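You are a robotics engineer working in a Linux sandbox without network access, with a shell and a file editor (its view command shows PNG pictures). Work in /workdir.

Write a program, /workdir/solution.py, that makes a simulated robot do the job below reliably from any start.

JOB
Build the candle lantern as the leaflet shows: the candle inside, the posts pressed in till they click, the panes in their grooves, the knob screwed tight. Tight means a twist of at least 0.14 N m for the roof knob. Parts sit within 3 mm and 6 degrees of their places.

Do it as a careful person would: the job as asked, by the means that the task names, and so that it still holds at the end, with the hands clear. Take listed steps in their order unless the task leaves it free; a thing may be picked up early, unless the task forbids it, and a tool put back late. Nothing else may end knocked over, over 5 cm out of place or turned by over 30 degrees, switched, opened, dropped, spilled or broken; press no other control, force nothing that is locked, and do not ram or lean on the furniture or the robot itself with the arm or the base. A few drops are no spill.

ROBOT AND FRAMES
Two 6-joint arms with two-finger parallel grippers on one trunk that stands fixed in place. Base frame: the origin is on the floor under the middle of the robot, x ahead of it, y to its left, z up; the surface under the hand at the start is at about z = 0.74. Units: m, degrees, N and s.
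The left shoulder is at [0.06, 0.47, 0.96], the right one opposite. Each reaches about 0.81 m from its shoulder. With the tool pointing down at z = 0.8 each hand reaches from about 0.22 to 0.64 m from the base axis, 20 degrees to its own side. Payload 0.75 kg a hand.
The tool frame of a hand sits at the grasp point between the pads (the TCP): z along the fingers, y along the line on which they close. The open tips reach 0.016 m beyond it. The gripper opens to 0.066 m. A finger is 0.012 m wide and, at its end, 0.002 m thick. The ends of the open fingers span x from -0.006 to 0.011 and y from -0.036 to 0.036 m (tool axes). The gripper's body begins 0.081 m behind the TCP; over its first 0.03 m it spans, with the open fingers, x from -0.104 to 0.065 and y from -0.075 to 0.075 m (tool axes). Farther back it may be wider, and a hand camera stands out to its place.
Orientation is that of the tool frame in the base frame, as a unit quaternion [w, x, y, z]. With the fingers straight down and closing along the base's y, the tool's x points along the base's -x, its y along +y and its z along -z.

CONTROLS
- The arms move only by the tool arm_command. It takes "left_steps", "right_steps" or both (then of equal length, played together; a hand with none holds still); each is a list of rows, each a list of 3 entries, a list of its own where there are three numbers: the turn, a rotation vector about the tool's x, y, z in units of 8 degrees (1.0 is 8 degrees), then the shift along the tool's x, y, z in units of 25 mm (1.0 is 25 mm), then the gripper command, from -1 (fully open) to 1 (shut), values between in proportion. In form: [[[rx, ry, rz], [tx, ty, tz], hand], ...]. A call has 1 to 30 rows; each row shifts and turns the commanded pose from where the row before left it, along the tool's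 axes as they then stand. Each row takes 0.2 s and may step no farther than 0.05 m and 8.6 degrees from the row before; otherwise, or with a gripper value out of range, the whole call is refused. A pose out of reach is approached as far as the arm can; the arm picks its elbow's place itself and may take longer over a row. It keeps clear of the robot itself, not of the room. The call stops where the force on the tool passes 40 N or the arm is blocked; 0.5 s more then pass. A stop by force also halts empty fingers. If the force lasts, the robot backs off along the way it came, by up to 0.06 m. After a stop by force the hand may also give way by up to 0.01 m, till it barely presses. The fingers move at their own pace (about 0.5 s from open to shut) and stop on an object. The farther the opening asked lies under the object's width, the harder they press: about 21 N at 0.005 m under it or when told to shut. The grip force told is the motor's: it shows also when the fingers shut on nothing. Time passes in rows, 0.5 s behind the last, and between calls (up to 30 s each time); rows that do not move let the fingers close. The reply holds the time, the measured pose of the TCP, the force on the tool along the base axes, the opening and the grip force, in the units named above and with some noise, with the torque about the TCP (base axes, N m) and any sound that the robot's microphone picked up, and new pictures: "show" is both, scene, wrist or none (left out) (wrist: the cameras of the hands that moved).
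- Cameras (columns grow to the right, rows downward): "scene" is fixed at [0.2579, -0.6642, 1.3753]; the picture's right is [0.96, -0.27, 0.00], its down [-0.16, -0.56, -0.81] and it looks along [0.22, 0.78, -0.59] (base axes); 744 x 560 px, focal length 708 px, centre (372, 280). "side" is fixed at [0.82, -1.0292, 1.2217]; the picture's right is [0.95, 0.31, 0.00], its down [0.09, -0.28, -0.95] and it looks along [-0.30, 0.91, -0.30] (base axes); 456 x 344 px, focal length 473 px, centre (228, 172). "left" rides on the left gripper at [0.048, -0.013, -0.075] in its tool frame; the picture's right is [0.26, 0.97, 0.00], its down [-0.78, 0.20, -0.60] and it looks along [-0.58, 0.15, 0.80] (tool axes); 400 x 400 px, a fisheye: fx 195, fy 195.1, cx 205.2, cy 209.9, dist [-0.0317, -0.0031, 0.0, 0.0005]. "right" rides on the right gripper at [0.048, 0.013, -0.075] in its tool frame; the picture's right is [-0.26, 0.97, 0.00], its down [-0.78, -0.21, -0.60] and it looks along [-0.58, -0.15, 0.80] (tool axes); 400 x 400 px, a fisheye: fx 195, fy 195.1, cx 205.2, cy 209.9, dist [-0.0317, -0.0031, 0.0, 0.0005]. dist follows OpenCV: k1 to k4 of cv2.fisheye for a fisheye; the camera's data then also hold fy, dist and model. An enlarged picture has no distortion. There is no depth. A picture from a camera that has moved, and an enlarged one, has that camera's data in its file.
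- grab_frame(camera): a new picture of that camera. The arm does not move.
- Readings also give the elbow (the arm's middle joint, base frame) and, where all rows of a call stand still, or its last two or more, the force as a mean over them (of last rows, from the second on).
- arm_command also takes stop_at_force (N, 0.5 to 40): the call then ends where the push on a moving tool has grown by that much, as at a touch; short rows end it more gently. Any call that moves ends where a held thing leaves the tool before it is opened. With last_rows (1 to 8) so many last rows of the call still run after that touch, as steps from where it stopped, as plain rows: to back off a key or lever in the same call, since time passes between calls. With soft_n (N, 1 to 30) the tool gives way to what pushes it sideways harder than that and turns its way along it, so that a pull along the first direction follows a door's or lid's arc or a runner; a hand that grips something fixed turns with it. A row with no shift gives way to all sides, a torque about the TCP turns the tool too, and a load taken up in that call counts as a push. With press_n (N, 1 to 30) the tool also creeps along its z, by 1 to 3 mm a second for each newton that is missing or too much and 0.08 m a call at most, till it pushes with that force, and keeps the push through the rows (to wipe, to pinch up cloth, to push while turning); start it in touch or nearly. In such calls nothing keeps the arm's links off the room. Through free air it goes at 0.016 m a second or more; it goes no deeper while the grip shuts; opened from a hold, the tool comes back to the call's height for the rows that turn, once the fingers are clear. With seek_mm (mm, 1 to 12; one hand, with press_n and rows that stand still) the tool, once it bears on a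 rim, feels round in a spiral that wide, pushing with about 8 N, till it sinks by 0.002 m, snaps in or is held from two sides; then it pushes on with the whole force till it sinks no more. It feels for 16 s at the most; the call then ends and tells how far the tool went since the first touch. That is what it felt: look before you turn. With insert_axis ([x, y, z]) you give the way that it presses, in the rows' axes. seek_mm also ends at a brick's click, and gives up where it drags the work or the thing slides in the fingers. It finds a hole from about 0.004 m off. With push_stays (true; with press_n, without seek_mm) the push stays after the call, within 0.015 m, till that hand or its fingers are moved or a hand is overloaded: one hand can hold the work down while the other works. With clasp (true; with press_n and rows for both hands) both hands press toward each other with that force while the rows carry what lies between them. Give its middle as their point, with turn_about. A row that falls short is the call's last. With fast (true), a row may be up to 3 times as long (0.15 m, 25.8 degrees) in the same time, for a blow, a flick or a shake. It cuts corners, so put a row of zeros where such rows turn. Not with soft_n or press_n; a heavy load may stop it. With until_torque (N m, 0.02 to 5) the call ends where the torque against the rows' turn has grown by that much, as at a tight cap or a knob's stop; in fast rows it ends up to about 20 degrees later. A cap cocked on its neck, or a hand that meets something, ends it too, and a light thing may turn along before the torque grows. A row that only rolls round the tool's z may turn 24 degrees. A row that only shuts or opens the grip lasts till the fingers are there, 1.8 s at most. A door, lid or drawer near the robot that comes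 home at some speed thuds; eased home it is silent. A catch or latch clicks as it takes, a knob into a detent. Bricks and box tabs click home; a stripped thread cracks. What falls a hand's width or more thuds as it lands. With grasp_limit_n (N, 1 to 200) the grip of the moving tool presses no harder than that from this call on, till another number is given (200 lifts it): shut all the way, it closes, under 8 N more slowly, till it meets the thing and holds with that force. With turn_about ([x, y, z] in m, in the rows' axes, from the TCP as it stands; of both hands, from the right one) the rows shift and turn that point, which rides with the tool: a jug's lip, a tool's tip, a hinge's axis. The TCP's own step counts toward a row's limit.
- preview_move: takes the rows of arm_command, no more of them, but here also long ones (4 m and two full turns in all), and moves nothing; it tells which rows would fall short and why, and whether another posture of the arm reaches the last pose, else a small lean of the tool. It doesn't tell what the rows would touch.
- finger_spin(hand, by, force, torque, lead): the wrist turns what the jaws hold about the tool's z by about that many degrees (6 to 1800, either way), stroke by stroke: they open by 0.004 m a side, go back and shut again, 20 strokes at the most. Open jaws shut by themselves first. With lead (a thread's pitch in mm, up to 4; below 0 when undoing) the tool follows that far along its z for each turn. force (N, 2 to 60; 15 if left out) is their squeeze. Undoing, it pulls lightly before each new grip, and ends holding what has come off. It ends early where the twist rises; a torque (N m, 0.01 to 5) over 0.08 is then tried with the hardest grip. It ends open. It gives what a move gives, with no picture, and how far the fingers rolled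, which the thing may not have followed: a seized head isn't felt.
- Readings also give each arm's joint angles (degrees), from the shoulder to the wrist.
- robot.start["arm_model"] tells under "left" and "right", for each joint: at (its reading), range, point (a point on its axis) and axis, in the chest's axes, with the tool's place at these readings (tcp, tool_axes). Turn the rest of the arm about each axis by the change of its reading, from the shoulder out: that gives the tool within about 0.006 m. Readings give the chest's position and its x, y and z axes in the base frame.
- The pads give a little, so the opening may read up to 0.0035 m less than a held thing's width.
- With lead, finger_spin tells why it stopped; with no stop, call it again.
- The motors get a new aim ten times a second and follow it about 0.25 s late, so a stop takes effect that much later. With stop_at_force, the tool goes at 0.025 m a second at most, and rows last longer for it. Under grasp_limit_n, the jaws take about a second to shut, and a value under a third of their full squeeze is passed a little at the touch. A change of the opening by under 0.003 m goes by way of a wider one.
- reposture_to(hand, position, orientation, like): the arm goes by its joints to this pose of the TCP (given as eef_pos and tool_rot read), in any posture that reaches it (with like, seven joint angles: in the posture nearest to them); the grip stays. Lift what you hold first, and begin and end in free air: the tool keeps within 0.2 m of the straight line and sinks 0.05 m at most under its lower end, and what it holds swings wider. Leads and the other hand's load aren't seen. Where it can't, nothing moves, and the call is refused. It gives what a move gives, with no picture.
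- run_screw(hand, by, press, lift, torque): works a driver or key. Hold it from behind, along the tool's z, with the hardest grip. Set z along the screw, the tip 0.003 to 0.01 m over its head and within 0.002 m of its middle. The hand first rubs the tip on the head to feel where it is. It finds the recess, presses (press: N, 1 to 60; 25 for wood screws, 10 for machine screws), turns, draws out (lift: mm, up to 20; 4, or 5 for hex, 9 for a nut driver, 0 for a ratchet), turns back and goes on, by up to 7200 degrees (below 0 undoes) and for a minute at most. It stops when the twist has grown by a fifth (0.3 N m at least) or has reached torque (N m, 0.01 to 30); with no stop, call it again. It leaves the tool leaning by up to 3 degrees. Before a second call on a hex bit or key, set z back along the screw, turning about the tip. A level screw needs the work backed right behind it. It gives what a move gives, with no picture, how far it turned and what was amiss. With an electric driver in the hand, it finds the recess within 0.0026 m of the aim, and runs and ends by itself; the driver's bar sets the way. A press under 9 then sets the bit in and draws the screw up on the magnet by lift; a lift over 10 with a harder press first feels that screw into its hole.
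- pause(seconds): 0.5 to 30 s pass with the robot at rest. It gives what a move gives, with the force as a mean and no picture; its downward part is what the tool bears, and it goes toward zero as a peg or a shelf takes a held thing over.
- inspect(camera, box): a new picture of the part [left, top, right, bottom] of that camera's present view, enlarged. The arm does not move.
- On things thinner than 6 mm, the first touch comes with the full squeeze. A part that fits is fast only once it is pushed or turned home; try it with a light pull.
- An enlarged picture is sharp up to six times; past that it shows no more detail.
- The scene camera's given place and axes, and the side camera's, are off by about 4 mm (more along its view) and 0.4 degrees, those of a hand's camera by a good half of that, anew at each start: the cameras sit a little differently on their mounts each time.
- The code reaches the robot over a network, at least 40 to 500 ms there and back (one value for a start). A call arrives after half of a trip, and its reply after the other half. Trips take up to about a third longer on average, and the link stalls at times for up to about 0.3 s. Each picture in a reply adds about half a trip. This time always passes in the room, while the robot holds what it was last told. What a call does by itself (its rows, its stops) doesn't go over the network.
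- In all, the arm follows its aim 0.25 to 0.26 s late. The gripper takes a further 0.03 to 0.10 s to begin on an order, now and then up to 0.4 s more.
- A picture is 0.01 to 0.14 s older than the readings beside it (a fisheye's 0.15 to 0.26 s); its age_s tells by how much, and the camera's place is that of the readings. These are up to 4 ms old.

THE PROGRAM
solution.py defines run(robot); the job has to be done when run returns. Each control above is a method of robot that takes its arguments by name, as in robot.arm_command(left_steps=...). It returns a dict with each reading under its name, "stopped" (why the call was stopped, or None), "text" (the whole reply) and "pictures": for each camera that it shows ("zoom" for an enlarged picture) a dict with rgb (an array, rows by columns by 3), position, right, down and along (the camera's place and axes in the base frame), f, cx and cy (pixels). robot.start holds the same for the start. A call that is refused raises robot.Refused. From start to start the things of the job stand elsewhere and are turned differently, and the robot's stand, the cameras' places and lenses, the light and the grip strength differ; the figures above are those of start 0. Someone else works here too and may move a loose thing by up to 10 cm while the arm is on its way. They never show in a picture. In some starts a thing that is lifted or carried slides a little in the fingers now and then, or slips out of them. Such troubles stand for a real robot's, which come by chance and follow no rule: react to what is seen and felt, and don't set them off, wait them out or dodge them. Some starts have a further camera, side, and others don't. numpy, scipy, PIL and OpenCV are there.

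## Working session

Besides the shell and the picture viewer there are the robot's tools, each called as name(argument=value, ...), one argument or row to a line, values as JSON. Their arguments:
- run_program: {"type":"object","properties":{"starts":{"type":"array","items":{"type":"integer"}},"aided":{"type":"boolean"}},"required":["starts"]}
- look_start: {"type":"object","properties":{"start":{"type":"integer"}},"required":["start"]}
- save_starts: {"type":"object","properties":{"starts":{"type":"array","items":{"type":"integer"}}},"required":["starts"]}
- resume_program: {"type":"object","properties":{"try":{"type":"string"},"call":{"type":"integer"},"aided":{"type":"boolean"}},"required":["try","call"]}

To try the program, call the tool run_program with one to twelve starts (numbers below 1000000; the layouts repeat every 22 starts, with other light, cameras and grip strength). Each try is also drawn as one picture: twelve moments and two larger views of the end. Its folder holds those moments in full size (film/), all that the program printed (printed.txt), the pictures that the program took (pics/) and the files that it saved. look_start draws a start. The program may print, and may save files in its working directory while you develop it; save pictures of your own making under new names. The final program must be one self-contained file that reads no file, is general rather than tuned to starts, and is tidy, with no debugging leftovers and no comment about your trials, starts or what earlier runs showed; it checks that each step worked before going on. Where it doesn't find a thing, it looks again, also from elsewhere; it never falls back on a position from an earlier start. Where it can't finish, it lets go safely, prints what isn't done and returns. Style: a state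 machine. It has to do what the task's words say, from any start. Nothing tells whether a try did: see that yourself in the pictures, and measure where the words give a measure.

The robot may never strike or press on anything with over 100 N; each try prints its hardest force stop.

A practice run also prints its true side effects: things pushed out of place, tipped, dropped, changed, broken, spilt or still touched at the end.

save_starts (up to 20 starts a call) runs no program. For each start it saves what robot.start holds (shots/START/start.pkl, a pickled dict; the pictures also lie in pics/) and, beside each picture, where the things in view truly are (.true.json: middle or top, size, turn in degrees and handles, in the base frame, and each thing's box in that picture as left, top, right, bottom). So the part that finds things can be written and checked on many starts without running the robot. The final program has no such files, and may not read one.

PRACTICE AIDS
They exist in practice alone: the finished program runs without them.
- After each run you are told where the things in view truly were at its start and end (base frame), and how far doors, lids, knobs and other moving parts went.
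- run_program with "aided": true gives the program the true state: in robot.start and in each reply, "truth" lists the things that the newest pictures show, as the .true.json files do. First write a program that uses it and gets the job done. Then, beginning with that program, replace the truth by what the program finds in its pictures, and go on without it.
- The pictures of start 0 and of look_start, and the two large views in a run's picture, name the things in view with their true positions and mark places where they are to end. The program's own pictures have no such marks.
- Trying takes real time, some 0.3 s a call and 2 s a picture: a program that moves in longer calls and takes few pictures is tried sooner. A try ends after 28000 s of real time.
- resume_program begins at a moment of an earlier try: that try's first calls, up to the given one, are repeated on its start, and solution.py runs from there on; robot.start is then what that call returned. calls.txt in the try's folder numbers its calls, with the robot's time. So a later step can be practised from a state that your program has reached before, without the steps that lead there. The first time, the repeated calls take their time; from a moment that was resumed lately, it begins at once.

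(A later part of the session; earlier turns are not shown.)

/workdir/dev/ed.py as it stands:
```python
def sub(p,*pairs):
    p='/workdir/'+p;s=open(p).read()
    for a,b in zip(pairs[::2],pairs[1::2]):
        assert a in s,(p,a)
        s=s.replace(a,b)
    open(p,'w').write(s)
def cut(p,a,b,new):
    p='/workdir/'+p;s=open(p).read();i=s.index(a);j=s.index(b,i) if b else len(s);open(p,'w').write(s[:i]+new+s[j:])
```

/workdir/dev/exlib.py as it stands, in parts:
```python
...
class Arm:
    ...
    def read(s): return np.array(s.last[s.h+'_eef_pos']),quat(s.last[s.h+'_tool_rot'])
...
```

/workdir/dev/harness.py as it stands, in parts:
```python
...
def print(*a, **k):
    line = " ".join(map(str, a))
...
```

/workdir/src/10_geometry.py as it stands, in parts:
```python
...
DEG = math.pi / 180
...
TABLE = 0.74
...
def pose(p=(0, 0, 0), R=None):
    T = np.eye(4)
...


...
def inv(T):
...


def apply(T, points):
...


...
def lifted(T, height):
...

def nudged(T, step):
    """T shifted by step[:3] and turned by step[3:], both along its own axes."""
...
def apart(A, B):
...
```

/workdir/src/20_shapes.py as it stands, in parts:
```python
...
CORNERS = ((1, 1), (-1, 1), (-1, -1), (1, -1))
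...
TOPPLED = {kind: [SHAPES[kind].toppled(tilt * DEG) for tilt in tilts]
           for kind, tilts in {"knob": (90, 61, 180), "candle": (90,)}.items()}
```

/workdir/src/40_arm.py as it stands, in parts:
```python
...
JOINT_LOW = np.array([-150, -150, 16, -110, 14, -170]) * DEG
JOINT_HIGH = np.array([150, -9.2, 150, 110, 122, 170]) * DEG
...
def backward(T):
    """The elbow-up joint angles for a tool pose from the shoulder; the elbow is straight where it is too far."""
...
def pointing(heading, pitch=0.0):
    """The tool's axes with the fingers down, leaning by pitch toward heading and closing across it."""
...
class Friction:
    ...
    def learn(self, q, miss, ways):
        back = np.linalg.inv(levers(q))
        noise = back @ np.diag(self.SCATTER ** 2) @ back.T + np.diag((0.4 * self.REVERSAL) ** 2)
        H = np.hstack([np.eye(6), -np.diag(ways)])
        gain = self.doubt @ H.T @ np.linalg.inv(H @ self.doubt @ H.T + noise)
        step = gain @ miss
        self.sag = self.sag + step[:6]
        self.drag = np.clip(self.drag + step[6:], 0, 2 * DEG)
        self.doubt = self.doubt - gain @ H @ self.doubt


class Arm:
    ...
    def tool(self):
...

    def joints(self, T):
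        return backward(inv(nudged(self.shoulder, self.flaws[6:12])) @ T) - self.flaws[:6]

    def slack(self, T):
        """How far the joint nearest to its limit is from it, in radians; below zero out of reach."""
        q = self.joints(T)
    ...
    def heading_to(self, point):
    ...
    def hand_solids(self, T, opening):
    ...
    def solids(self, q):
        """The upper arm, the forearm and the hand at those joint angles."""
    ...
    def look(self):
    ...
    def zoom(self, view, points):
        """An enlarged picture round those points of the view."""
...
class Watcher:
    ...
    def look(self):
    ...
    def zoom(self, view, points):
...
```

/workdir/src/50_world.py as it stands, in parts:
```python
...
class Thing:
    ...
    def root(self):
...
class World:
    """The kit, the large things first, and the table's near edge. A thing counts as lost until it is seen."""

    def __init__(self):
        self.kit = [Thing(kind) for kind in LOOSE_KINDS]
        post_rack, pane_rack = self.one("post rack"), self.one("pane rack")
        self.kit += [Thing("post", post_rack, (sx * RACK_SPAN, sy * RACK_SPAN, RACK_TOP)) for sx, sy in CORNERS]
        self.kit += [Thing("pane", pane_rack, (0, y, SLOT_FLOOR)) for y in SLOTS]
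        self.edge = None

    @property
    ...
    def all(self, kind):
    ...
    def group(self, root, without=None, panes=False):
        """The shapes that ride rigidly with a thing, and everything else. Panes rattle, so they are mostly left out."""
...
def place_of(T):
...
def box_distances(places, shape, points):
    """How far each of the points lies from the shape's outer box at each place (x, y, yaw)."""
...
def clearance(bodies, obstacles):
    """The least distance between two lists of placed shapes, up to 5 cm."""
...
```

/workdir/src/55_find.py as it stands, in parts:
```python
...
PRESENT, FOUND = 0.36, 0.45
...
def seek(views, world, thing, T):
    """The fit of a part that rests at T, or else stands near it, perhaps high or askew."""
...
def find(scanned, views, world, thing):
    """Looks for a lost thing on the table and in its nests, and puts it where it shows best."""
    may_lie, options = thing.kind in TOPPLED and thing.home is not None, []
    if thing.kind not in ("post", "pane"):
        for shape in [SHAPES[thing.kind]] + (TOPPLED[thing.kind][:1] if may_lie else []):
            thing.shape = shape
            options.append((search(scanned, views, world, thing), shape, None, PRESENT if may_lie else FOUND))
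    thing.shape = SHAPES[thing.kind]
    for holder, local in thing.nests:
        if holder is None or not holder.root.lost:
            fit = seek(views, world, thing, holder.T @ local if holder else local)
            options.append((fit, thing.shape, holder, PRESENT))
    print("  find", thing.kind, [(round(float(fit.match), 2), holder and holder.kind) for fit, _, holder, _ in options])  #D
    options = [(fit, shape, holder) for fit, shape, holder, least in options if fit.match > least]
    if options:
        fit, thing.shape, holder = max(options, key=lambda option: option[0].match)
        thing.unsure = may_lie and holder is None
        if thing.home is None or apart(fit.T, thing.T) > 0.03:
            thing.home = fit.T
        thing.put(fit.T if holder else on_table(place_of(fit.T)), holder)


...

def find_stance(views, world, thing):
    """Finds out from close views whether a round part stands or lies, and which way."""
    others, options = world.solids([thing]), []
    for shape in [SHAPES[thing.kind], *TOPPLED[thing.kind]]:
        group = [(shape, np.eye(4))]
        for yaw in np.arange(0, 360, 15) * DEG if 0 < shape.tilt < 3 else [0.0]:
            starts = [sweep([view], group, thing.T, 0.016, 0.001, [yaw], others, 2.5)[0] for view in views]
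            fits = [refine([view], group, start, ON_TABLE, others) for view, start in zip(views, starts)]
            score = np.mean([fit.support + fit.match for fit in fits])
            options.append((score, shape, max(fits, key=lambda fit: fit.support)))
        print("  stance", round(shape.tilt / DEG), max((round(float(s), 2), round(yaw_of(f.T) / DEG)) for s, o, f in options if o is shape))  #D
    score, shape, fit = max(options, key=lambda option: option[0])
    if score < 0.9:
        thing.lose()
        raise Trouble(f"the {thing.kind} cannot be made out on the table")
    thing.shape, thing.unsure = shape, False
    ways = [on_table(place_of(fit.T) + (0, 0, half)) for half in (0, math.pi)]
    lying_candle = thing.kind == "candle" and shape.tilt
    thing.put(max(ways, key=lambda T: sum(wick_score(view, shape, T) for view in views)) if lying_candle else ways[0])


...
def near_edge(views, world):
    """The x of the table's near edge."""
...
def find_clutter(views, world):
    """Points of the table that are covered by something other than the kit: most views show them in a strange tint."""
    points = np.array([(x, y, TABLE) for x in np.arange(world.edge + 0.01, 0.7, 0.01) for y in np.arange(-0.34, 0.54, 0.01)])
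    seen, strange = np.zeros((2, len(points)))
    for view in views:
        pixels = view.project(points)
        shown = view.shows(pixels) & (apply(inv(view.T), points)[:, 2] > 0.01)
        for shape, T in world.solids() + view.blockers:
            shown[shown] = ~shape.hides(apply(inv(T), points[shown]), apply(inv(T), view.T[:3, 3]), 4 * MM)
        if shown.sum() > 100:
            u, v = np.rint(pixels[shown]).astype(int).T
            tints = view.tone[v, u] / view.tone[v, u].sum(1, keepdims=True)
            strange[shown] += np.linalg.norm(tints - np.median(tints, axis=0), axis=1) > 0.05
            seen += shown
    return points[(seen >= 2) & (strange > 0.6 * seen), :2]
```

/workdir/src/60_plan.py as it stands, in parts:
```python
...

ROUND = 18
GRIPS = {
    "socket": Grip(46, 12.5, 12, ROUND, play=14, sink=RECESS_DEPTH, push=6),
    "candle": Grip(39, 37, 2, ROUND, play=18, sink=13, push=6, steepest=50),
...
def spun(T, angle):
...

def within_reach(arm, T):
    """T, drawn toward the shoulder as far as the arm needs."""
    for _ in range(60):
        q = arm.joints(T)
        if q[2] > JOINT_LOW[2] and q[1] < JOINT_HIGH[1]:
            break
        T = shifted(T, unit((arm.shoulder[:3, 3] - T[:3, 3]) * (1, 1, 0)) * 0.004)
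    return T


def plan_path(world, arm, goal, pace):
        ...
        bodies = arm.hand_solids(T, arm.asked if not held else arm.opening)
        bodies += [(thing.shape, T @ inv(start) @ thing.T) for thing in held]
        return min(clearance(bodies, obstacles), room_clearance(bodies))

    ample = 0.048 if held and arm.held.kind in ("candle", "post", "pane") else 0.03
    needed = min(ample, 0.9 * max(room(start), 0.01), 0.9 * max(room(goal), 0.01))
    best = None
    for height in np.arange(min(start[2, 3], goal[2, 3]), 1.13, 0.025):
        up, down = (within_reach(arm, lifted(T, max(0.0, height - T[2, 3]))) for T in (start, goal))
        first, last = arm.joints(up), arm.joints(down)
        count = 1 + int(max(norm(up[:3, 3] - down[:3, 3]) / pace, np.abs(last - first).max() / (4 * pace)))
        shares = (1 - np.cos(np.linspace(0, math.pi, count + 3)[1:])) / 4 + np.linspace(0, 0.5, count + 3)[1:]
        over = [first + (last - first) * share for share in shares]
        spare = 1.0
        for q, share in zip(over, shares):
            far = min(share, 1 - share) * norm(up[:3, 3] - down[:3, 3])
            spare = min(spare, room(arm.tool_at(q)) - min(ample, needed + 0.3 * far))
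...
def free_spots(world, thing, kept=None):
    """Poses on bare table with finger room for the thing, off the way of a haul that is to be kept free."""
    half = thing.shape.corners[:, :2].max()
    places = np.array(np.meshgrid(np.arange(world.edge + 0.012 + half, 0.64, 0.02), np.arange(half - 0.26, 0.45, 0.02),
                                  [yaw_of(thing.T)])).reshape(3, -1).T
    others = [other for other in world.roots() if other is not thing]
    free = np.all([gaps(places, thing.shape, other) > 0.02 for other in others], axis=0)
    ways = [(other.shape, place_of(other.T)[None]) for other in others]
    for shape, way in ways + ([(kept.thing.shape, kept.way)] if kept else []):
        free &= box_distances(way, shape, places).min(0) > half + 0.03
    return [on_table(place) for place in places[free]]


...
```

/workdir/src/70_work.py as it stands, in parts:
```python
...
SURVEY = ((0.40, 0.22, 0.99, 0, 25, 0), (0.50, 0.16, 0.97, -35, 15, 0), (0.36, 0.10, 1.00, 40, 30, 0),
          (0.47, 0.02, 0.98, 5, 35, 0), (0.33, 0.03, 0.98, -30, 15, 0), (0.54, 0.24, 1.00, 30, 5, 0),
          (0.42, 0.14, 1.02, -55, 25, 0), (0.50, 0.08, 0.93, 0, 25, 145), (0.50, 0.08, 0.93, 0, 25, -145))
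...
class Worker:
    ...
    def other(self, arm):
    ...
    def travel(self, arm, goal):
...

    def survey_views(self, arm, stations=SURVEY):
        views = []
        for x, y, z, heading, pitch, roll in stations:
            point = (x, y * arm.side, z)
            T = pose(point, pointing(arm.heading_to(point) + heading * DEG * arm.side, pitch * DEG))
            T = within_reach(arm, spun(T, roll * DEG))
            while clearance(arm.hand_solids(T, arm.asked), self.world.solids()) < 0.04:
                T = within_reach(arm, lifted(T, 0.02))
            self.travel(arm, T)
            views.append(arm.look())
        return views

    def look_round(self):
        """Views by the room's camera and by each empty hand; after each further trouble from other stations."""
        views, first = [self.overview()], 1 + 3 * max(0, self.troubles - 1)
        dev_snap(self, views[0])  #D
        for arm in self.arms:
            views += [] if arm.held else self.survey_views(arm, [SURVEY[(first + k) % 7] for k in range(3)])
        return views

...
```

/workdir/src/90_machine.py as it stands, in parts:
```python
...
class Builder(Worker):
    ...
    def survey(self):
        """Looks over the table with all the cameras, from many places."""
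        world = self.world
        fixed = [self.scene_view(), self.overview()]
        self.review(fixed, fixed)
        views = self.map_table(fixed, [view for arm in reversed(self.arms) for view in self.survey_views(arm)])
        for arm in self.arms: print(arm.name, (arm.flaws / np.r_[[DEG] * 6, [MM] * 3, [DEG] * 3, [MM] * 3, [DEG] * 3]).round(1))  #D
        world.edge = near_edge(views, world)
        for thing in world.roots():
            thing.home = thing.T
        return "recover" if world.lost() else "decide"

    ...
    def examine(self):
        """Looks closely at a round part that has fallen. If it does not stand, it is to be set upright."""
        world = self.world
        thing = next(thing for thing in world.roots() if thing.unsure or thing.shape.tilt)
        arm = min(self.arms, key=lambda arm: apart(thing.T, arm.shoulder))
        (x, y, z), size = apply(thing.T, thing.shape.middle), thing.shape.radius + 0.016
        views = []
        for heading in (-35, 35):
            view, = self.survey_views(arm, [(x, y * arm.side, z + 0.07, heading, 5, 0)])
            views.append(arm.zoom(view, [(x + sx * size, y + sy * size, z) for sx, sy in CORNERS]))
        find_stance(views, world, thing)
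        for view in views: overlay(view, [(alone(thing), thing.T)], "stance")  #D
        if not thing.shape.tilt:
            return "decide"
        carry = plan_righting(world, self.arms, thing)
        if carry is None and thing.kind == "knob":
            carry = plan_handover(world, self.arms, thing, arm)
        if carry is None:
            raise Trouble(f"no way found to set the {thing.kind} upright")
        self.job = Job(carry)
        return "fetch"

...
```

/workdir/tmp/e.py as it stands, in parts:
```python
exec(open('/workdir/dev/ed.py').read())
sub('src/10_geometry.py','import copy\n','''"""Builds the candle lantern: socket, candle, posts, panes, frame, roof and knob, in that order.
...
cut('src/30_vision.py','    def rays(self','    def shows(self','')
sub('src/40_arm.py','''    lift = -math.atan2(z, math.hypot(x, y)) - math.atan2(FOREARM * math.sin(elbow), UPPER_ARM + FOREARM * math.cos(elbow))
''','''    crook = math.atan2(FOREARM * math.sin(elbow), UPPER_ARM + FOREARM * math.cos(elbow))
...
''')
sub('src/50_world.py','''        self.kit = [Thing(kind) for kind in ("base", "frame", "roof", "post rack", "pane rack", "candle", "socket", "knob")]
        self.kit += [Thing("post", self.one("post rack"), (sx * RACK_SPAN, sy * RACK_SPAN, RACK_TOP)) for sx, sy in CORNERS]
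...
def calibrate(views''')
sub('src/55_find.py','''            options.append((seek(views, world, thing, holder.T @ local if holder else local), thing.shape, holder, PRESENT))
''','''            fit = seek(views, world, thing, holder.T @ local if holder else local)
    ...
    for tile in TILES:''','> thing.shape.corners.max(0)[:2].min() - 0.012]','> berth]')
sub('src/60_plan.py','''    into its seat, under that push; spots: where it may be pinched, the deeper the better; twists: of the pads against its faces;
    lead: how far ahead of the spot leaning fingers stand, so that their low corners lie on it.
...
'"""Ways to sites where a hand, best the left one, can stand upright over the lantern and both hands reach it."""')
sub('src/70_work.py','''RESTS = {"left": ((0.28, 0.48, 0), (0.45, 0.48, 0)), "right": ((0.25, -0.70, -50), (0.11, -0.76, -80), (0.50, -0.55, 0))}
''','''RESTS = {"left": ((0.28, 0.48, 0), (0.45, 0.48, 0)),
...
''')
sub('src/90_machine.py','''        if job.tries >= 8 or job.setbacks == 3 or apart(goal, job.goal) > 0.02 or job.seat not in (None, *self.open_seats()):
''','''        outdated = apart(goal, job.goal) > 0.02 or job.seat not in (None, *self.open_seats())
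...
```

View /workdir/tmp/a.png

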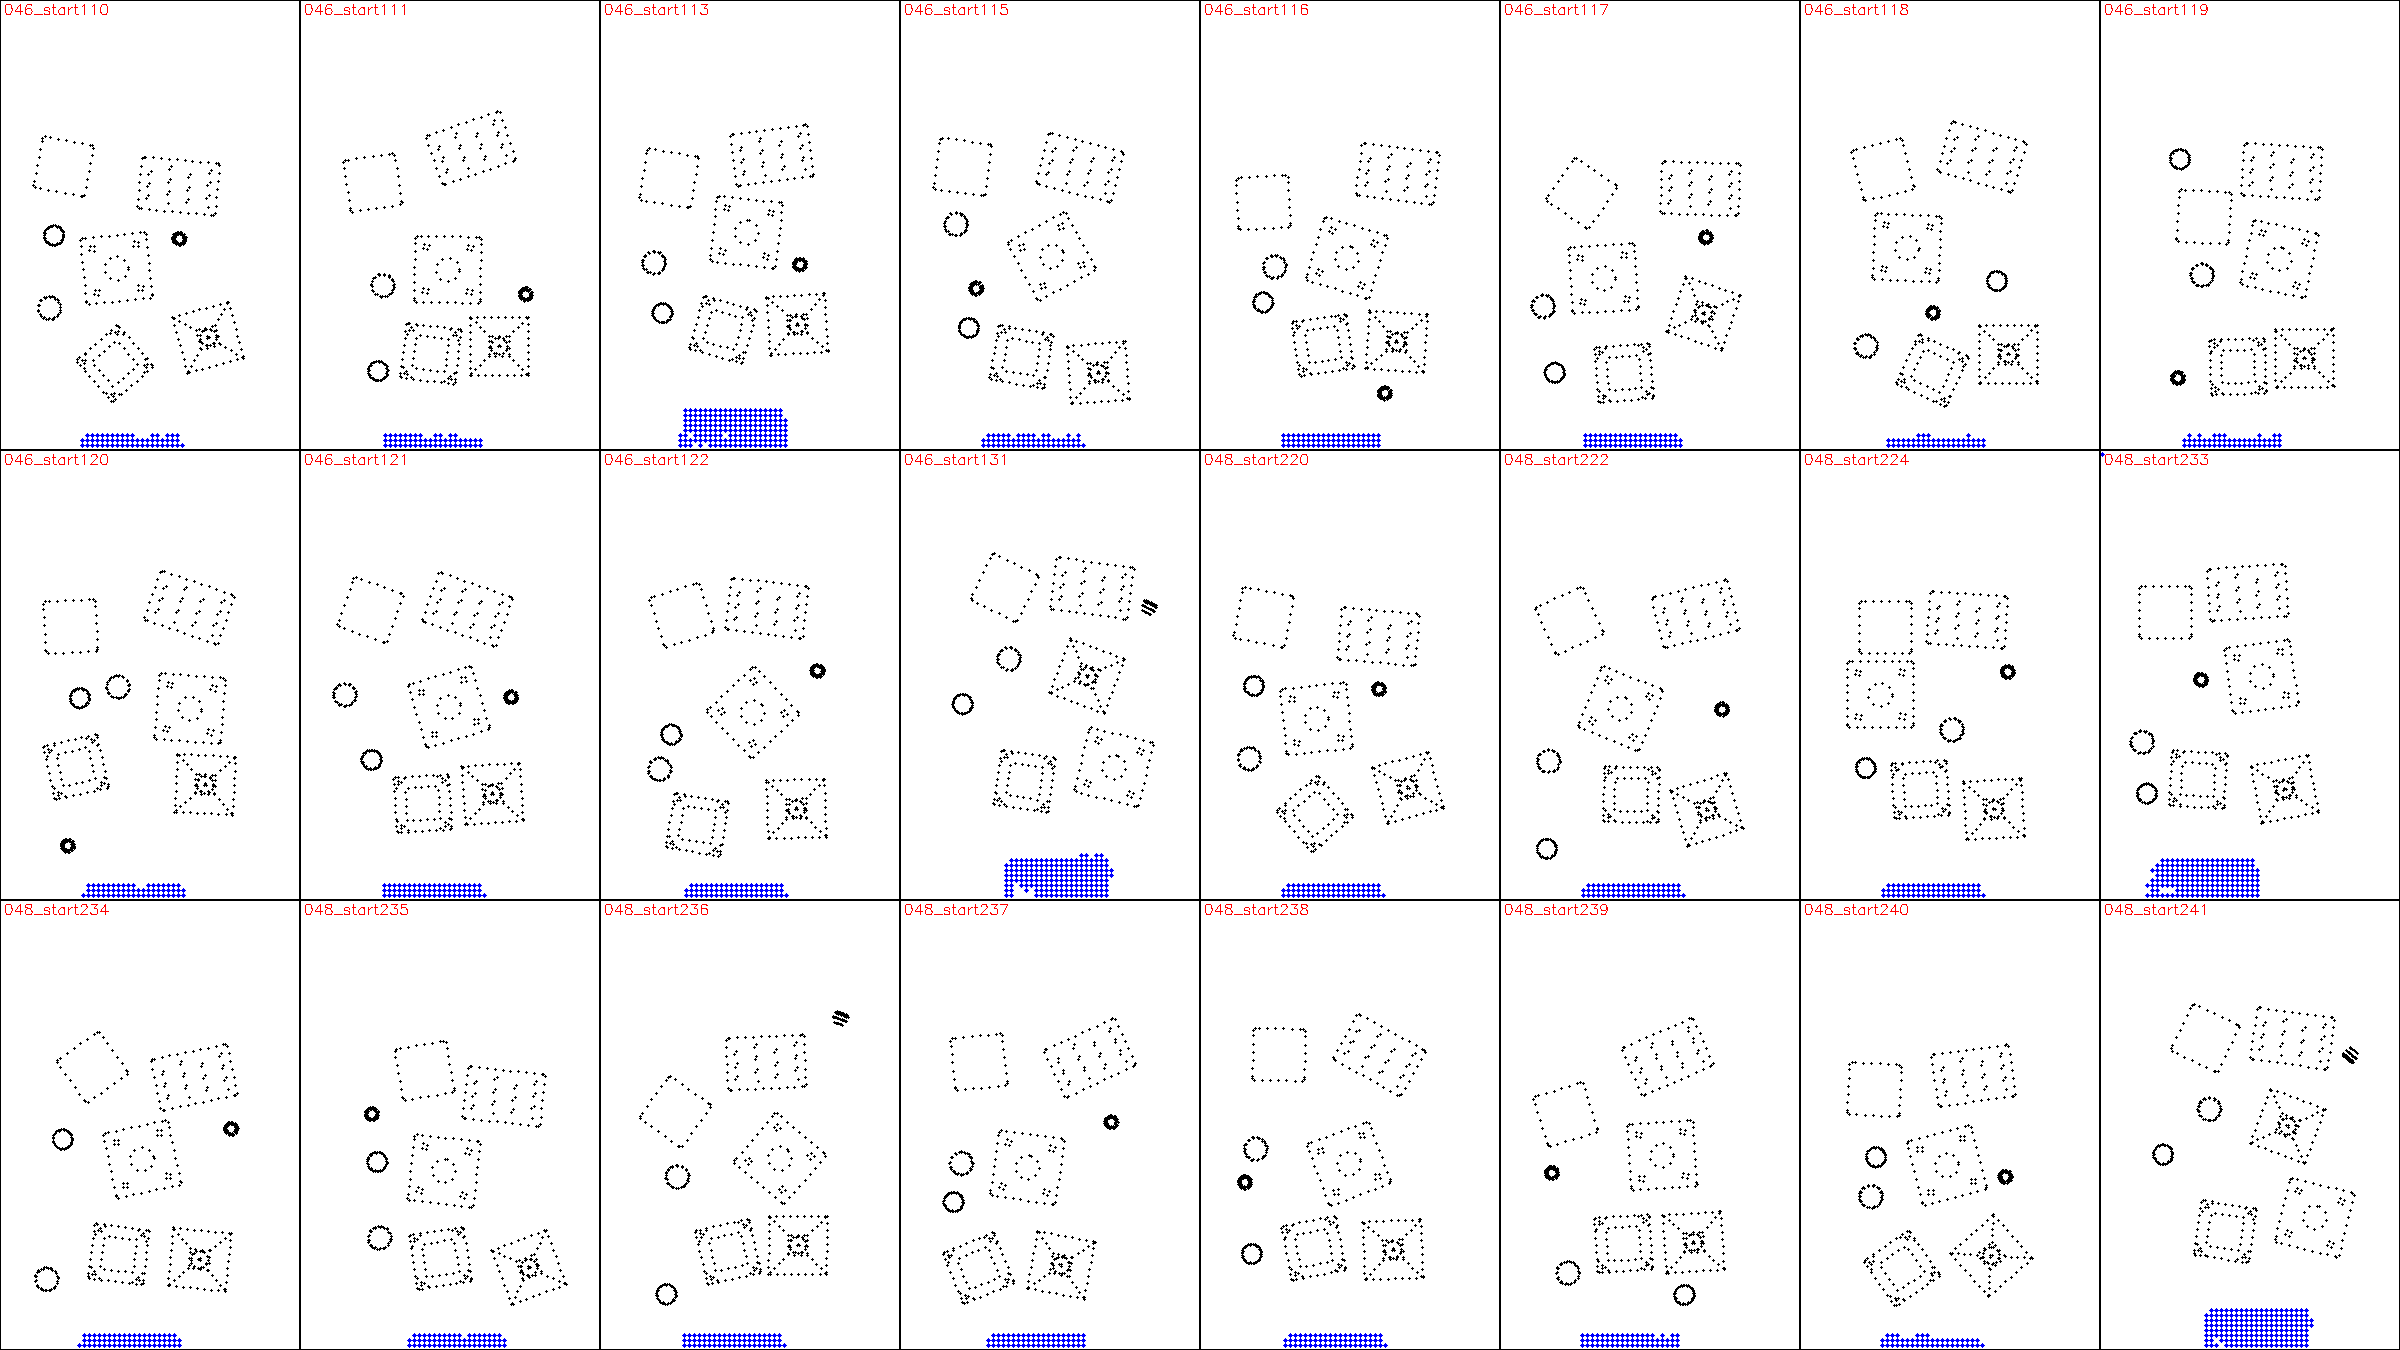

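```bash
cd /workdir; python3 - <<'E'
import glob,re,collections,numpy as np
res=collections.defaultdict(list)
for f in sorted(glob.glob('runs/04[68]_start*/log.txt')):
    kind=None
    for l in open(f):
        m=re.match(r'\s+plan (\w+) (\w+)',l)
        if m: kind=m.group(1)+' '+m.group(2)
        m=re.match(r'\s+lower ([-\d.]+) push (\w+): \[\s*(\S+)\s+(\S+)\s+([-\d.]+)\s*\]',l)
        if m and m.group(2)!='None': res[(kind,m.group(1),m.group(2))].append((float(m.group(5))-float(m.group(1)),f.split('/')[1][9:]))
for k,v in sorted(res.items()):
    v.sort();a=np.array([x for x,_ in v]);print(k,len(v),'median',np.median(a).round(1),'low',[(round(x,1),r) for x,r in v[:4]],'high',[(round(x,1),r) for x,r in v[-3:]])
E
grep -n -B3 -A3 "lower" runs/048_start233/log.txt | tail -60 | cut -c1-170
```

```text
('candle seat', '0.0', '6') 24 median 0.8 low [(-0.4, '113'), (0.3, '119'), (0.4, '131'), (0.6, '111')] high [(1.5, '222'), (1.6, '116'), (1.7, '118')]
('candle table', '0.0', '4') 8 median 1.0 low [(0.4, '220'), (0.5, '110'), (0.5, '234'), (0.7, '131')] high [(1.2, '240'), (1.3, '235'), (1.4, '120')]
('frame seat', '0.0', '8') 27 median 0.8 low [(-1.1, '113'), (-0.4, '115'), (-0.1, '116'), (0.2, '239')] high [(8.6, '117'), (9.3, '113'), (9.7, '120')]
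('frame table', '0.0', '4') 1 median 2.3 low [(2.3, '241')] high [(2.3, '241')]
('knob seat', '6.0', '4') 23 median 0.2 low [(-0.7, '122'), (-0.5, '113'), (-0.4, '110'), (-0.4, '235')] high [(0.8, '111'), (2.6, '131'), (3.1, '118')]
('knob table', '0.0', '4') 25 median 0.1 low [(-0.8, '117'), (-0.7, '120'), (-0.7, '239'), (-0.5, '237')] high [(0.6, '111'), (1.0, '234'), (1.5, '110')]
('pane seat', '0.0', '5') 98 median 0.2 low [(-2.1, '233'), (-1.5, '235'), (-1.2, '234'), (-1.1, '110')] high [(5.1, '120'), (6.5, '234'), (7.1, '116')]
('pane seat', '91.0', '3') 12 median 7.2 low [(-4.4, '233'), (-2.9, '239'), (2.2, '220'), (3.9, '233')] high [(9.8, '119'), (9.8, '113'), (14.6, '119')]
('post seat', '0.0', '14') 96 median -0.1 low [(-4.6, '119'), (-3.1, '119'), (-1.8, '240'), (-1.8, '117')] high [(1.0, '118'), (1.2, '115'), (4.0, '115')]
('post seat', '3.0', '6') 24 median 7.2 low [(-3.5, '220'), (-3.0, '224'), (-3.0, '236'), (-2.9, '122')] high [(9.9, '235'), (10.9, '235'), (11.7, '121')]
('roof seat', '0.0', '7') 24 median 0.4 low [(-0.7, '113'), (-0.7, '111'), (-0.0, '222'), (0.1, '120')] high [(0.9, '235'), (1.0, '240'), (7.0, '240')]
('socket seat', '0.0', '6') 25 median 0.6 low [(-0.3, '113'), (-0.3, '220'), (-0.0, '131'), (0.0, '110')] high [(2.3, '233'), (2.3, '119'), (3.0, '119')]
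('socket table', '0.0', '4') 7 median -0.3 low [(-0.9, '119'), (-0.5, '113'), (-0.3, '116'), (-0.3, '111')] high [(-0.3, '240'), (0.2, '236'), (0.4, '120')]
620:  lower 0.0 push 5: [-0.5   0.42 -0.08] [ 0.02  0.26 -0.17] [ 3.2 -2.2  4.7] 1.6
621--- release #624 t=1356.1
622-  track base 0.92 0.6 680 [0.07 0.45 0.15] [-0.03 -0.01 -0.02]
623-  seated 1.0 85 [0.11 0.09 0.18] [-0.41  0.39 -0.03] match 0.6
--
641-  hold 0.97 0.61 155 [-0.15 -0.36  0.02] [-0.   -0.06  0.06] 1.9
642-  aligned 0.41 [-0.34  0.27 -0.29] off [ -0.41   0.14 108.29] [ 0.29  0.16 -0.  ]
643--- insert #646 t=1397.6
644:  lower 91.0 push None: [-0.67  0.72 91.01] [ 0.25  0.39 -0.01] [-1.5  1.6 -4.2] 1.9
645-  track base 0.9 0.53 1107 [-0.03  0.3   0.41] [-0.1   0.03 -0.01]
646-  hold 0.97 0.62 151 [ 0.41 -0.27  0.13] [-0.17  0.01  0.1 ] 1.9
647-  entered [-0.31  0.37 90.9 ] [ 0.08  0.32 -0.04]
648:  lower 51.0 push None: [ 0.11  0.58 51.11] [ 0.01  0.08 -0.27] [-2.4  3.1 -4.1] 1.9
649:  lower 2.0 push None: [-0.2   0.52  1.55] [ 0.11  0.21 -0.17] [ 4.6 -1.8 -1.5] 1.9
650:  lower 0.0 push None: [-0.07  0.73  0.07] [ 0.15 -0.02 -0.17] [ 4.  -2.7 -2.1] 1.9
651:  lower 0.0 push 5: [-0.32  0.59 -0.14] [ 0.11  0.21 -0.06] [ 6.9 -5.3  3.1] 1.9
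652--- release #653 t=1411.0
653-  track base 0.92 0.51 757 [-0.06 -0.11  0.01] [-0.04  0.02 -0.1 ]
654-  seated 0.97 112 [ 0.16  0.68 -0.22] [-0.04  0.15  0.05] match 0.56
--
684-    settle 2 [0.3 0.  0.1] [-49. -63.  81.  -9.  69.  65.] [ 1.98 -0.47  1.56 -1.53  0.    2.71] [ 1.  -0.9 -0.6]
685-  aligned 0.33 [0.27 0.03 0.05] off [ -0.12   0.24 107.95] [-0.09  0.02 -0.12]
686--- insert #698 t=1506.9
687:  lower 91.0 push None: [ 0.32  0.88 91.68] [-0.18  0.08 -0.11] [-4.1  5.1 -3.5] 1.8
688-  track base 0.85 0.59 1469 [0.03 0.27 0.71] [-0.13  0.05  0.01]
689-  hold 0.96 0.61 246 [ 0.2  -0.78 -0.62] [-0.31 -0.27 -0.01] 1.8
690-  entered [ 0.31  0.74 91.54] [-0.17 -0.06 -0.06]
691:  lower 51.0 push None: [-0.43  0.59 51.15] [0.06 0.06 0.07] [-0.6  2.6 -1.3] 1.8
692:  lower 2.0 push None: [-0.64 -0.42  1.42] [-0.12  0.01 -0.09] [-0.2  1.3 -1.8] 1.8
693:  lower 0.0 push None: [-0.79 -0.34  0.62] [-0.15  0.18 -0.18] [-0.7  2.5 -1. ] 1.8
694:  lower 0.0 push 5: [-0.7  -0.21  0.52] [-0.05  0.1  -0.09] [-3.7  5.8  7.3] 1.8
695--- release #705 t=1520.3
696-  track base 0.9 0.63 906 [-0.11 -0.32  0.18] [-0.07  0.04 -0.03]
697-  seated 0.99 140 [ 0.44 -0.45 -0.36] [-0.44 -0.43 -0.09] match 0.64
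--
719-    settle 6 [1.  0.4 0.7] [ 66. -35.  48.   3.  44.  -0.] [ 0.19  1.37 -0.56 -0.61  0.35  0.58] [ 0.7  0.8 -0.6]
720-  aligned 0.06 [0.97 0.43 0.69] off [-0.75  0.76 14.31] [-0.21  0.2   0.17]
721--- insert #731 t=1573.8
722:  lower 0.0 push None: [-0.07  0.61  1.24] [-0.13 -0.16  0.2 ] [ 0.3  1.4 -2.2] 21.0
723:  lower 0.0 push 8: [0.24 0.48 0.37] [-0.01  0.04  0.33] [ 1.   1.9 10.8] 21.0
724--- release #733 t=1578.8
725-  track base 0.88 0.58 474 [ 0.1  -0.13  0.15] [ 0.    0.   -0.01]
726-  seated 0.95 290 [-0.1   0.2   1.03] [-0.4  -0.19  0.37] match 0.69
--
745-    settle 6 [-0.2 -0.4 -1.8] [ 62. -36.  41.   6.  51.  -5.] [ 0.18  1.5  -0.51 -0.47  0.52  0.32] [ 1.3  5.4 -0.8]
746-  aligned 0.59 [-0.25 -0.37 -1.77] off [ 0.43 -0.1  14.77] [ 0.03 -0.18 -0.22]
747--- insert #758 t=1622.8
748:  lower 0.0 push None: [ 0.79 -0.37  2.89] [-0.2  -0.21  0.19] [3.6 4.7 0.1] 32.5
749:  lower 0.0 push 7: [ 1.41 -0.23  0.17] [ 0.04 -0.35  0.  ] [ 1.2  0.2 11.9] 32.5
750--- release #760 t=1627.7
751-  seated 0.91 283 [ 1.3  -0.5   0.05] [-0.11  0.24 -0.07] match 0.64
752-== state 764 decide t=1633.0 cpu=144
--
770-    settle 3 [-0.1  0.3  0.7] [ -49.  -54.   62.   -0.   82. -150.] [ 1.79 -0.33  1.46 -1.42 -0.33  2.31] [ 4.3 -5.   1. ]
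771-  aligned 0.14 [-0.06  0.27  0.73] off [ 0.15 -0.24 17.27] [-0.11 -0.11  0.03]
772--- insert #784 t=1681.2
773:  lower 6.0 push 4: [0.37 0.05 5.68] [-0.15 -0.22  0.02] [ 1.  -1.6 10.1] 25.4
774--- screw #785 t=1684.0
775-  stroke False q5 159 0.0 [-1.9  2.6  3.3] 25.4
776-  track base 0.96 0.71 215 [-0.58 -0.49 -0.09] [-0.05 -0.   -0.32]
```

```bash
cd /workdir; n=$(grep -n "lower 0.0 push 5: .* -2.[01]" runs/048_start233/log.txt | head -1 | cut -d: -f1); sed -n "$((n-130)),$((n+30))p" runs/048_start233/log.txt | grep -v "settle\|review\|search\|other" | cut -c1-150
```

```text
  lower 91.0 push None: [ -2.36   1.68 100.37] [ 0.07  0.84 -0.71] [ 1.3 -3.   5.6] 2.0
  lower 91.0 push 3: [-4.4   0.67 98.47] [0.68 0.84 0.27] [ 2.8 -2.9 10.2] 2.0
retry: pane 5
-- align #408 t=904.9
  track base 0.88 0.68 998 [-0.03 -0.29  1.23] [-0.   -0.02  0.05]
  hold 0.44 0.48 210 [0.16 0.74 0.21] [0.92 0.53 0.24] 2.0
   slid? 0.96 0.67 [28.95  0.91 20.41] [ -0.85 -76.57  -0.3 ]
  track base 0.91 0.63 806 [ 0.38 -1.19  0.16] [-0.06 -0.1   0.66]
  hold 0.96 0.61 198 [1.07 0.32 0.22] [ 0.05  0.43 -0.33] 2.0
  aligned 2.91 [ 26.46 -23.5    7.55] off [ 22.24 -25.97 100.45] [0.56 0.24 0.25]
align: the pane does not come to rest over its place
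== state 419 recover t=931.4 cpu=113
-- carry #430 t=955.7
   #432 arm_command: left hand out of reach, approached as far as the arm can: row 18 (row 18: joint 5 at its end (1 is at the shoulder); short by 0.0
-- align #433 t=972.7
  track pane rack 0.95 0.54 163 [0.29 0.76 0.16] [ 0.   -0.01  0.16]
  hold 0.88 0.63 202 [-0.47 -0.69  0.12] [-0.07  0.68 -0.37] 2.0
  track pane rack 0.89 0.53 209 [0.79 0.14 0.29] [-0.01 -0.01  0.17]
  hold 0.81 0.62 200 [ 0.48 -1.4   0.41] [-0.01  0.72 -0.44] 2.0
  aligned 0.77 [-0.23  0.36 -0.97] off [-0.37 -0.21 24.97] [0.02 0.41 0.  ]
-- insert #440 t=980.0
  lower 0.0 push None: [0.07 0.31 0.64] [ 0.13 -0.01 -0.14] [-2.3  2.5 -2.4] 2.0
  lower 0.0 push 5: [-0.84 -0.81 -0.5 ] [-0.31  0.26  0.01] [ 2.2 -1.8  2.4] 2.0
-- release #442 t=986.4
  track pane rack 0.93 0.55 162 [-0.38 -0.67  0.12] [-0.02 -0.    0.2 ]
  seated 0.97 128 [ 0.15 -1.33  1.65] [-1.71  0.24  0.61] match 0.62
== state 446 decide t=993.1 cpu=114
-- fetch #446 t=993.1
  plan pane seat 0.64 left [435.1 259.5 820.0] yaw -85.8 lean [ 0.7 -9.9] -> [400.1 30.4 838.0] yaw 7.5 lean [9.9 1.3]
  track pane rack 0.92 0.57 261 [-0.38  0.17  0.32] [-0.03  0.   -0.32]
  pinch pane miss [ 0.6  0.4 -0.3] opening 1.6
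  hold 0.52 0.33 121 [ 1.81 -0.12  0.  ] [-0.12  0.81 -0.02] 1.6
   slid? 0.97 0.67 [ 9.07 -1.56  7.05] [  0.54 -16.33   0.21]
-- carry #455 t=1009.5
-- align #457 t=1019.3
  track base 0.9 0.55 1291 [ 0.05 -0.21  0.33] [-0.1  -0.07  0.09]
  hold 0.59 0.43 148 [0.88 1.14 1.56] [-0.52  0.81 -0.14] 1.6
   slid? 0.85 0.58 [-3.39  2.26 -5.55] [-0.72  6.35 -0.6 ]
  track base 0.87 0.58 1388 [-0.3   0.25  0.31] [-0.1  -0.11  0.04]
  hold 0.76 0.42 157 [ 0.53 -0.35 -0.15] [-0.09  0.15 -0.1 ] 1.6
   slid? 0.92 0.6 [ 4.82  0.48 16.37] [-0.34 -4.45  0.32]
  aligned 1.5 [ 1.59  0.98 -0.04] off [  1.71   0.76 108.04] [ 0.64  0.07 -0.1 ]
  track base 0.84 0.54 1490 [-0.06 -0.15  0.35] [-0.13 -0.1  -0.06]
  hold 0.98 0.6 163 [-0.06  0.35 -0.17] [ 0.05  0.41 -0.02] 1.6
  aligned 0.64 [-0.03 -0.27  0.36] off [ -0.07  -0.26 107.64] [0.39 0.37 0.08]
-- insert #477 t=1048.4
  lower 91.0 push None: [-1.74  3.49 95.99] [ 0.87  0.57 -0.25] [-0.7  0.7 -0.2] 1.6
  track base 0.82 0.56 1423 [0.31 0.2  0.39] [-0.06 -0.14 -0.03]
  hold 0.97 0.62 163 [-0.51  0.38 -0.28] [ 0.03  0.63 -0.1 ] 1.6
  entered [-1.57  3.64 96.12] [ 0.85  0.35 -0.14]
   #481 arm_command: heard: snap
  lower 51.0 push None: [-5.12 10.37 73.62] [ 2.07  1.42 -0.12] [-9.5 11.9  8.8] 1.6
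retry: pane 1
-- align #482 t=1058.1
  track base 0.86 0.55 1498 [-0.14 -0.26  0.46] [-0.08 -0.14 -0.01]
  hold 0.97 0.62 165 [-0.1   0.44 -0.31] [ 0.02  0.4  -0.07] 1.6
  track base 0.82 0.54 1532 [ 0.16 -0.46  0.67] [-0.09 -0.18 -0.  ]
  hold 0.89 0.61 164 [ 0.09  0.11 -0.53] [ 0.1   0.47 -0.09] 1.6
  aligned 0.44 [-0.26 -0.32 -0.18] off [ -0.3   -0.28 108.18] [ 0.34  0.55 -0.04]
-- insert #490 t=1066.5
  lower 91.0 push None: [ -3.64   6.26 103.  ] [ 1.65  1.04 -0.46] [-0.2 -0.2  0.1] 1.6
  lower 91.0 push 3: [-1.18  3.16 86.6 ] [ 0.07 -0.    0.06] [-4.5  5.  -0.6] 1.6
  track base 0.79 0.55 1339 [-0.3   0.54  0.48] [-0.02 -0.17  0.02]
  hold 0.98 0.63 163 [ 0.06  0.2  -0.08] [-0.04  0.48  0.05] 1.6
  entered [-1.44  3.38 86.16] [-0.06 -0.01 -0.1 ]
  lower 51.0 push None: [-5.91 10.61 57.21] [ 1.14  0.6  -0.42] [ 11.9 -14.7   1.5] 1.6
  lower 2.0 push None: [-7.67 15.47 15.39] [ 1.62  0.8  -0.65] [-12.6  15.4  -3.1] 1.6
retry: pane 2
-- align #497 t=1084.3
  track base 0.87 0.57 1492 [-0.08 -0.03  0.49] [-0.11 -0.13  0.02]
  hold 0.96 0.64 165 [ 0.3   0.49 -0.34] [ 0.06  0.23 -0.07] 1.6
  track base 0.88 0.56 1191 [0.25 0.03 0.57] [-0.12 -0.09  0.05]
  hold 0.97 0.62 166 [ 0.08  0.43 -0.33] [ 0.04  0.4  -0.01] 1.6
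  aligned 0.33 [  98.31 -113.9    52.31] off [  82.34 -124.78   55.69] [ 7.76  4.93 -1.03]
align: the pane does not come to rest over its place
== state 507 recover t=1099.1 cpu=119
  find base [(0.65, None)]
  find post rack [(0.66, None)]
-- carry #519 t=1127.4
-- align #522 t=1158.6
  track pane rack 0.9 0.55 366 [0.77 0.41 0.33] [-0.01  0.01  0.13]
  hold 0.89 0.56 168 [-0.81 -0.82 -0.96] [-0.13  0.35  0.06] 2.0
  track pane rack 0.95 0.59 259 [0.11 0.31 0.48] [-0.01  0.   -0.01]
  hold 0.88 0.64 164 [-0.72 -0.98 -0.4 ] [-0.16  0.33  0.09] 2.0
  aligned 0.19 [0.04 0.49 0.11] off [-0.49  0.07 23.89] [-0.06  0.04  0.09]
-- insert #532 t=1170.8
  lower 0.0 push None: [-0.86 -0.92  0.87] [-0.21  0.05  0.  ] [ 0.  -0.1 -2.3] 2.0
  lower 0.0 push 5: [ 0.77  2.77 -2.08] [ 0.34 -0.21 -0.06] [-1.4  1.5  1.6] 2.0
-- release #534 t=1176.0
  track pane rack 0.89 0.5 207 [ 0.05 -0.18  0.09] [-0.02 -0.    0.03]
  seated 0.7 110 [-0.74  1.44 -0.19] [-2.62 -1.52 -0.73] match 0.41
== state 538 decide t=1181.3 cpu=135
-- fetch #538 t=1181.3
  plan pane seat 0.92 left [434.9 259.2 820.0] yaw 0.0 lean [0. 0.] -> [405.0 88.8 838.0] yaw 0.0 lean [0. 0.]
  track pane rack 0.89 0.54 199 [ 0.1  -0.28  0.15] [-0.02 -0.    0.05]
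  pinch pane miss [ 0.2  0.5 -0.5] opening 0.2
fetch: the fingers missed the pane
== state 545 recover t=1193.8 cpu=135
  seek pane 0.24 572 [-0.22  4.93  2.53] [ 1.35 -0.26  1.9 ]
  seek pane 0.3 549 [1.93 6.03 1.5 ] [ 3.65 -1.96 -2.17]
  find pane [(0.27, 'pane rack'), (0.35, 'base')]
== state 565 decide t=1240.0 cpu=137
-- fetch #565 t=1240.0
  plan pane seat 0.92 left [474.9 261.8 820.0] yaw 0.0 lean [0. 0.] -> [405.0 89.1 838.0] yaw 0.0 lean [0. 0.]
  track pane rack 0.94 0.51 213 [ 0.26 -0.03  0.19] [-0.02 -0.    0.13]
  pinch pane miss [-0.3  1.3 -2.9] opening 2.1
  hold 0.95 0.66 73 [ 0.66 -0.58  0.17] [-0.16 -0.04 -0.05] 2.1
```

```bash
cd /workdir; cp -r src tmp/src_048; python3 - <<'E'
exec(open('/workdir/dev/ed.py').read())
A,W,F,P,K,M=('src/40_arm.py','src/50_world.py','src/55_find.py','src/60_plan.py','src/70_work.py','src/90_machine.py')
sub(A,"self.sag = self.sag + step[:6]","self.sag = np.clip(self.sag + step[:6], -3.5 * DEG, 3.5 * DEG)")
sub(A,"""    def joints(self, T):
        return backward(inv(nudged(self.shoulder, self.flaws[6:12])) @ T) - self.flaws[:6]
""","""    def joints(self, T):
        \"\"\"The joint angles for a true pose of the tool. Where that is too far, the elbow still stays a little bent.\"\"\"
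        q = backward(inv(nudged(self.shoulder, self.flaws[6:12])) @ T) - self.flaws[:6]
        return q + np.array([0, -0.5, 1, 0, -0.5, 0]) * max(0.0, 12 * DEG - q[2])
""")
sub(W,'''    """The kit, the large things first, and the table's near edge. A thing counts as lost until it is seen."""''',
 '''    """The kit, the large things first, the table's near edge and its clutter. A thing is lost until it is seen."""''')
sub(W,"        self.edge = None\n","        self.edge = self.clutter = None\n")
sub(F,"thing.kind in TOPPLED and thing.home is not None, []","thing.kind in TOPPLED and world.edge is not None, []")
sub(F,"""        if holder is None or not holder.root.lost:
            fit = seek(views, world, thing, holder.T @ local if holder else local)
            options.append((fit, thing.shape, holder, PRESENT))
""","""        T = holder.T @ local if holder else local
        if not (holder and holder.root.lost or any(apart(twin.T, T) < 0.01 for twin in world.all(thing.kind))):
            options.append((seek(views, world, thing, T), thing.shape, holder, PRESENT))
""")
sub(F,"""            score = np.mean([fit.support + fit.match for fit in fits])
            options.append((score, shape, max(fits, key=lambda fit: fit.support)))
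""","""            score = np.average([fit.support + fit.match for fit in fits], weights=[1 + fit.count for fit in fits])
            options.append((score, shape, max(fits, key=lambda fit: fit.support * fit.count)))
""")
sub(F,"""    points = np.array([(x, y, TABLE) for x in np.arange(world.edge + 0.01, 0.7, 0.01) for y in np.arange(-0.34, 0.54, 0.01)])
""","""    xs, ys = np.arange(world.edge + 0.01, 0.7, 0.01), np.arange(-0.34, 0.54, 0.01)
    points = np.array([(x, y, TABLE) for x in xs for y in ys])
""")
sub(P,'''def within_reach(arm, T):
    """T, drawn toward the shoulder as far as the arm needs."""
    for _ in range(60):
        q = arm.joints(T)
        if q[2] > JOINT_LOW[2] and q[1] < JOINT_HIGH[1]:''','''def within_reach(arm, T, ease=0.0):
    """T, drawn toward the shoulder as far as the arm needs, and so far again that its elbow has that ease."""
    for _ in range(60):
        q = arm.joints(T)
        if q[2] > JOINT_LOW[2] + ease and q[1] < JOINT_HIGH[1]:''')
sub(P,"(within_reach(arm, lifted(T, max(0.0, height - T[2, 3]))) for T in (start, goal))","(within_reach(arm, lifted(T, max(0.0, height - T[2, 3])), EASE) for T in (start, goal))")
sub(P,"ROUND = 18\n","ROUND = 18\nEASE = 10 * DEG\n")
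sub(P,"""    ways = [(other.shape, place_of(other.T)[None]) for other in others]
""","""    free &= box_distances(places, thing.shape, world.clutter).min(-1, initial=1.0) > 0.025
    ways = [(other.shape, place_of(other.T)[None]) for other in others]
""")
cut(K,"    def survey_views(","    def look_round(",'''    def view_from(self, arm, T):
        """A picture by the hand's camera from that pose of the tool, or from as near to it as is easy and safe."""
        T = within_reach(arm, T, EASE)
        while clearance(arm.hand_solids(T, arm.asked), self.world.solids()) < 0.04:
            T = within_reach(arm, lifted(T, 0.02), EASE)
        self.travel(arm, T)
        return arm.look()

    def survey_views(self, arm, stations=SURVEY):
        views = []
        for x, y, z, heading, pitch, roll in stations:
            point = (x, y * arm.side, z)
            T = pose(point, pointing(arm.heading_to(point) + heading * DEG * arm.side, pitch * DEG))
            views.append(self.view_from(arm, spun(T, roll * DEG)))
        return views

    def close_views(self, arm, thing):
        """Enlarged pictures of a small thing from two sides, with the fingers pointing at it."""
        middle, size, views = apply(thing.T, thing.shape.middle), thing.shape.radius + 0.016, []
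        for heading in arm.heading_to(middle) + np.array([-35, 35]) * DEG:
            poses = [pose(middle, pointing(heading, pitch * DEG)) @ pose((0, 0, -0.07)) for pitch in (5, 15, 25, 35)]
            view = self.view_from(arm, next((T for T in poses if arm.slack(T) > EASE), poses[-1]))
            views.append(arm.zoom(view, [middle + (sx * size, sy * size, 0) for sx, sy in CORNERS]))
        return views

''')
cut(M,"        (x, y, z), size = apply(thing.T","        find_stance(views",'''        views = self.close_views(arm, thing)
''')
sub(M,"""        world.edge = near_edge(views, world)
""","""        world.edge = near_edge(views, world)
        world.clutter = find_clutter(views, world)
""")
E
cat dev/ed.py; grep -n "def examine" -A12 src/90_machine.py; grep -n "def view_from" -B3 -A32 src/70_work.py
```

```text
def sub(p,*pairs):
    p='/workdir/'+p;s=open(p).read()
    for a,b in zip(pairs[::2],pairs[1::2]):
        assert a in s,(p,a)
        s=s.replace(a,b)
    open(p,'w').write(s)
def cut(p,a,b,new):
    p='/workdir/'+p;s=open(p).read();i=s.index(a);j=s.index(b,i) if b else len(s);open(p,'w').write(s[:i]+new+s[j:])
157:    def examine(self):
158-        """Looks closely at a round part that has fallen. If it does not stand, it is to be set upright."""
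159-        world = self.world
160-        thing = next(thing for thing in world.roots() if thing.unsure or thing.shape.tilt)
161-        arm = min(self.arms, key=lambda arm: apart(thing.T, arm.shoulder))
162-        views = self.close_views(arm, thing)
163-        find_stance(views, world, thing)
164-        for view in views: overlay(view, [(alone(thing), thing.T)], "stance")  #D
165-        if not thing.shape.tilt:
166-            return "decide"
167-        carry = plan_righting(world, self.arms, thing)
168-        if carry is None and thing.kind == "knob":
169-            carry = plan_handover(world, self.arms, thing, arm)
86-            self.park(arm)
87-        return self.scene_view()
88-
89:    def view_from(self, arm, T):
90-        """A picture by the hand's camera from that pose of the tool, or from as near to it as is easy and safe."""
91-        T = within_reach(arm, T, EASE)
92-        while clearance(arm.hand_solids(T, arm.asked), self.world.solids()) < 0.04:
93-            T = within_reach(arm, lifted(T, 0.02), EASE)
94-        self.travel(arm, T)
95-        return arm.look()
96-
97-    def survey_views(self, arm, stations=SURVEY):
98-        views = []
99-        for x, y, z, heading, pitch, roll in stations:
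100-            point = (x, y * arm.side, z)
101-            T = pose(point, pointing(arm.heading_to(point) + heading * DEG * arm.side, pitch * DEG))
102-            views.append(self.view_from(arm, spun(T, roll * DEG)))
103-        return views
104-
105-    def close_views(self, arm, thing):
106-        """Enlarged pictures of a small thing from two sides, with the fingers pointing at it."""
107-        middle, size, views = apply(thing.T, thing.shape.middle), thing.shape.radius + 0.016, []
108-        for heading in arm.heading_to(middle) + np.array([-35, 35]) * DEG:
109-            poses = [pose(middle, pointing(heading, pitch * DEG)) @ pose((0, 0, -0.07)) for pitch in (5, 15, 25, 35)]
110-            view = self.view_from(arm, next((T for T in poses if arm.slack(T) > EASE), poses[-1]))
111-            views.append(arm.zoom(view, [middle + (sx * size, sy * size, 0) for sx, sy in CORNERS]))
112-        return views
113-
114-    def look_round(self):
115-        """Views by the room's camera and by each empty hand; after each further trouble from other stations."""
116-        views, first = [self.overview()], 1 + 3 * max(0, self.troubles - 1)
117-        dev_snap(self, views[0])  #D
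118-        for arm in self.arms:
119-            views += [] if arm.held else self.survey_views(arm, [SURVEY[(first + k) % 7] for k in range(3)])
120-        return views
121-
```

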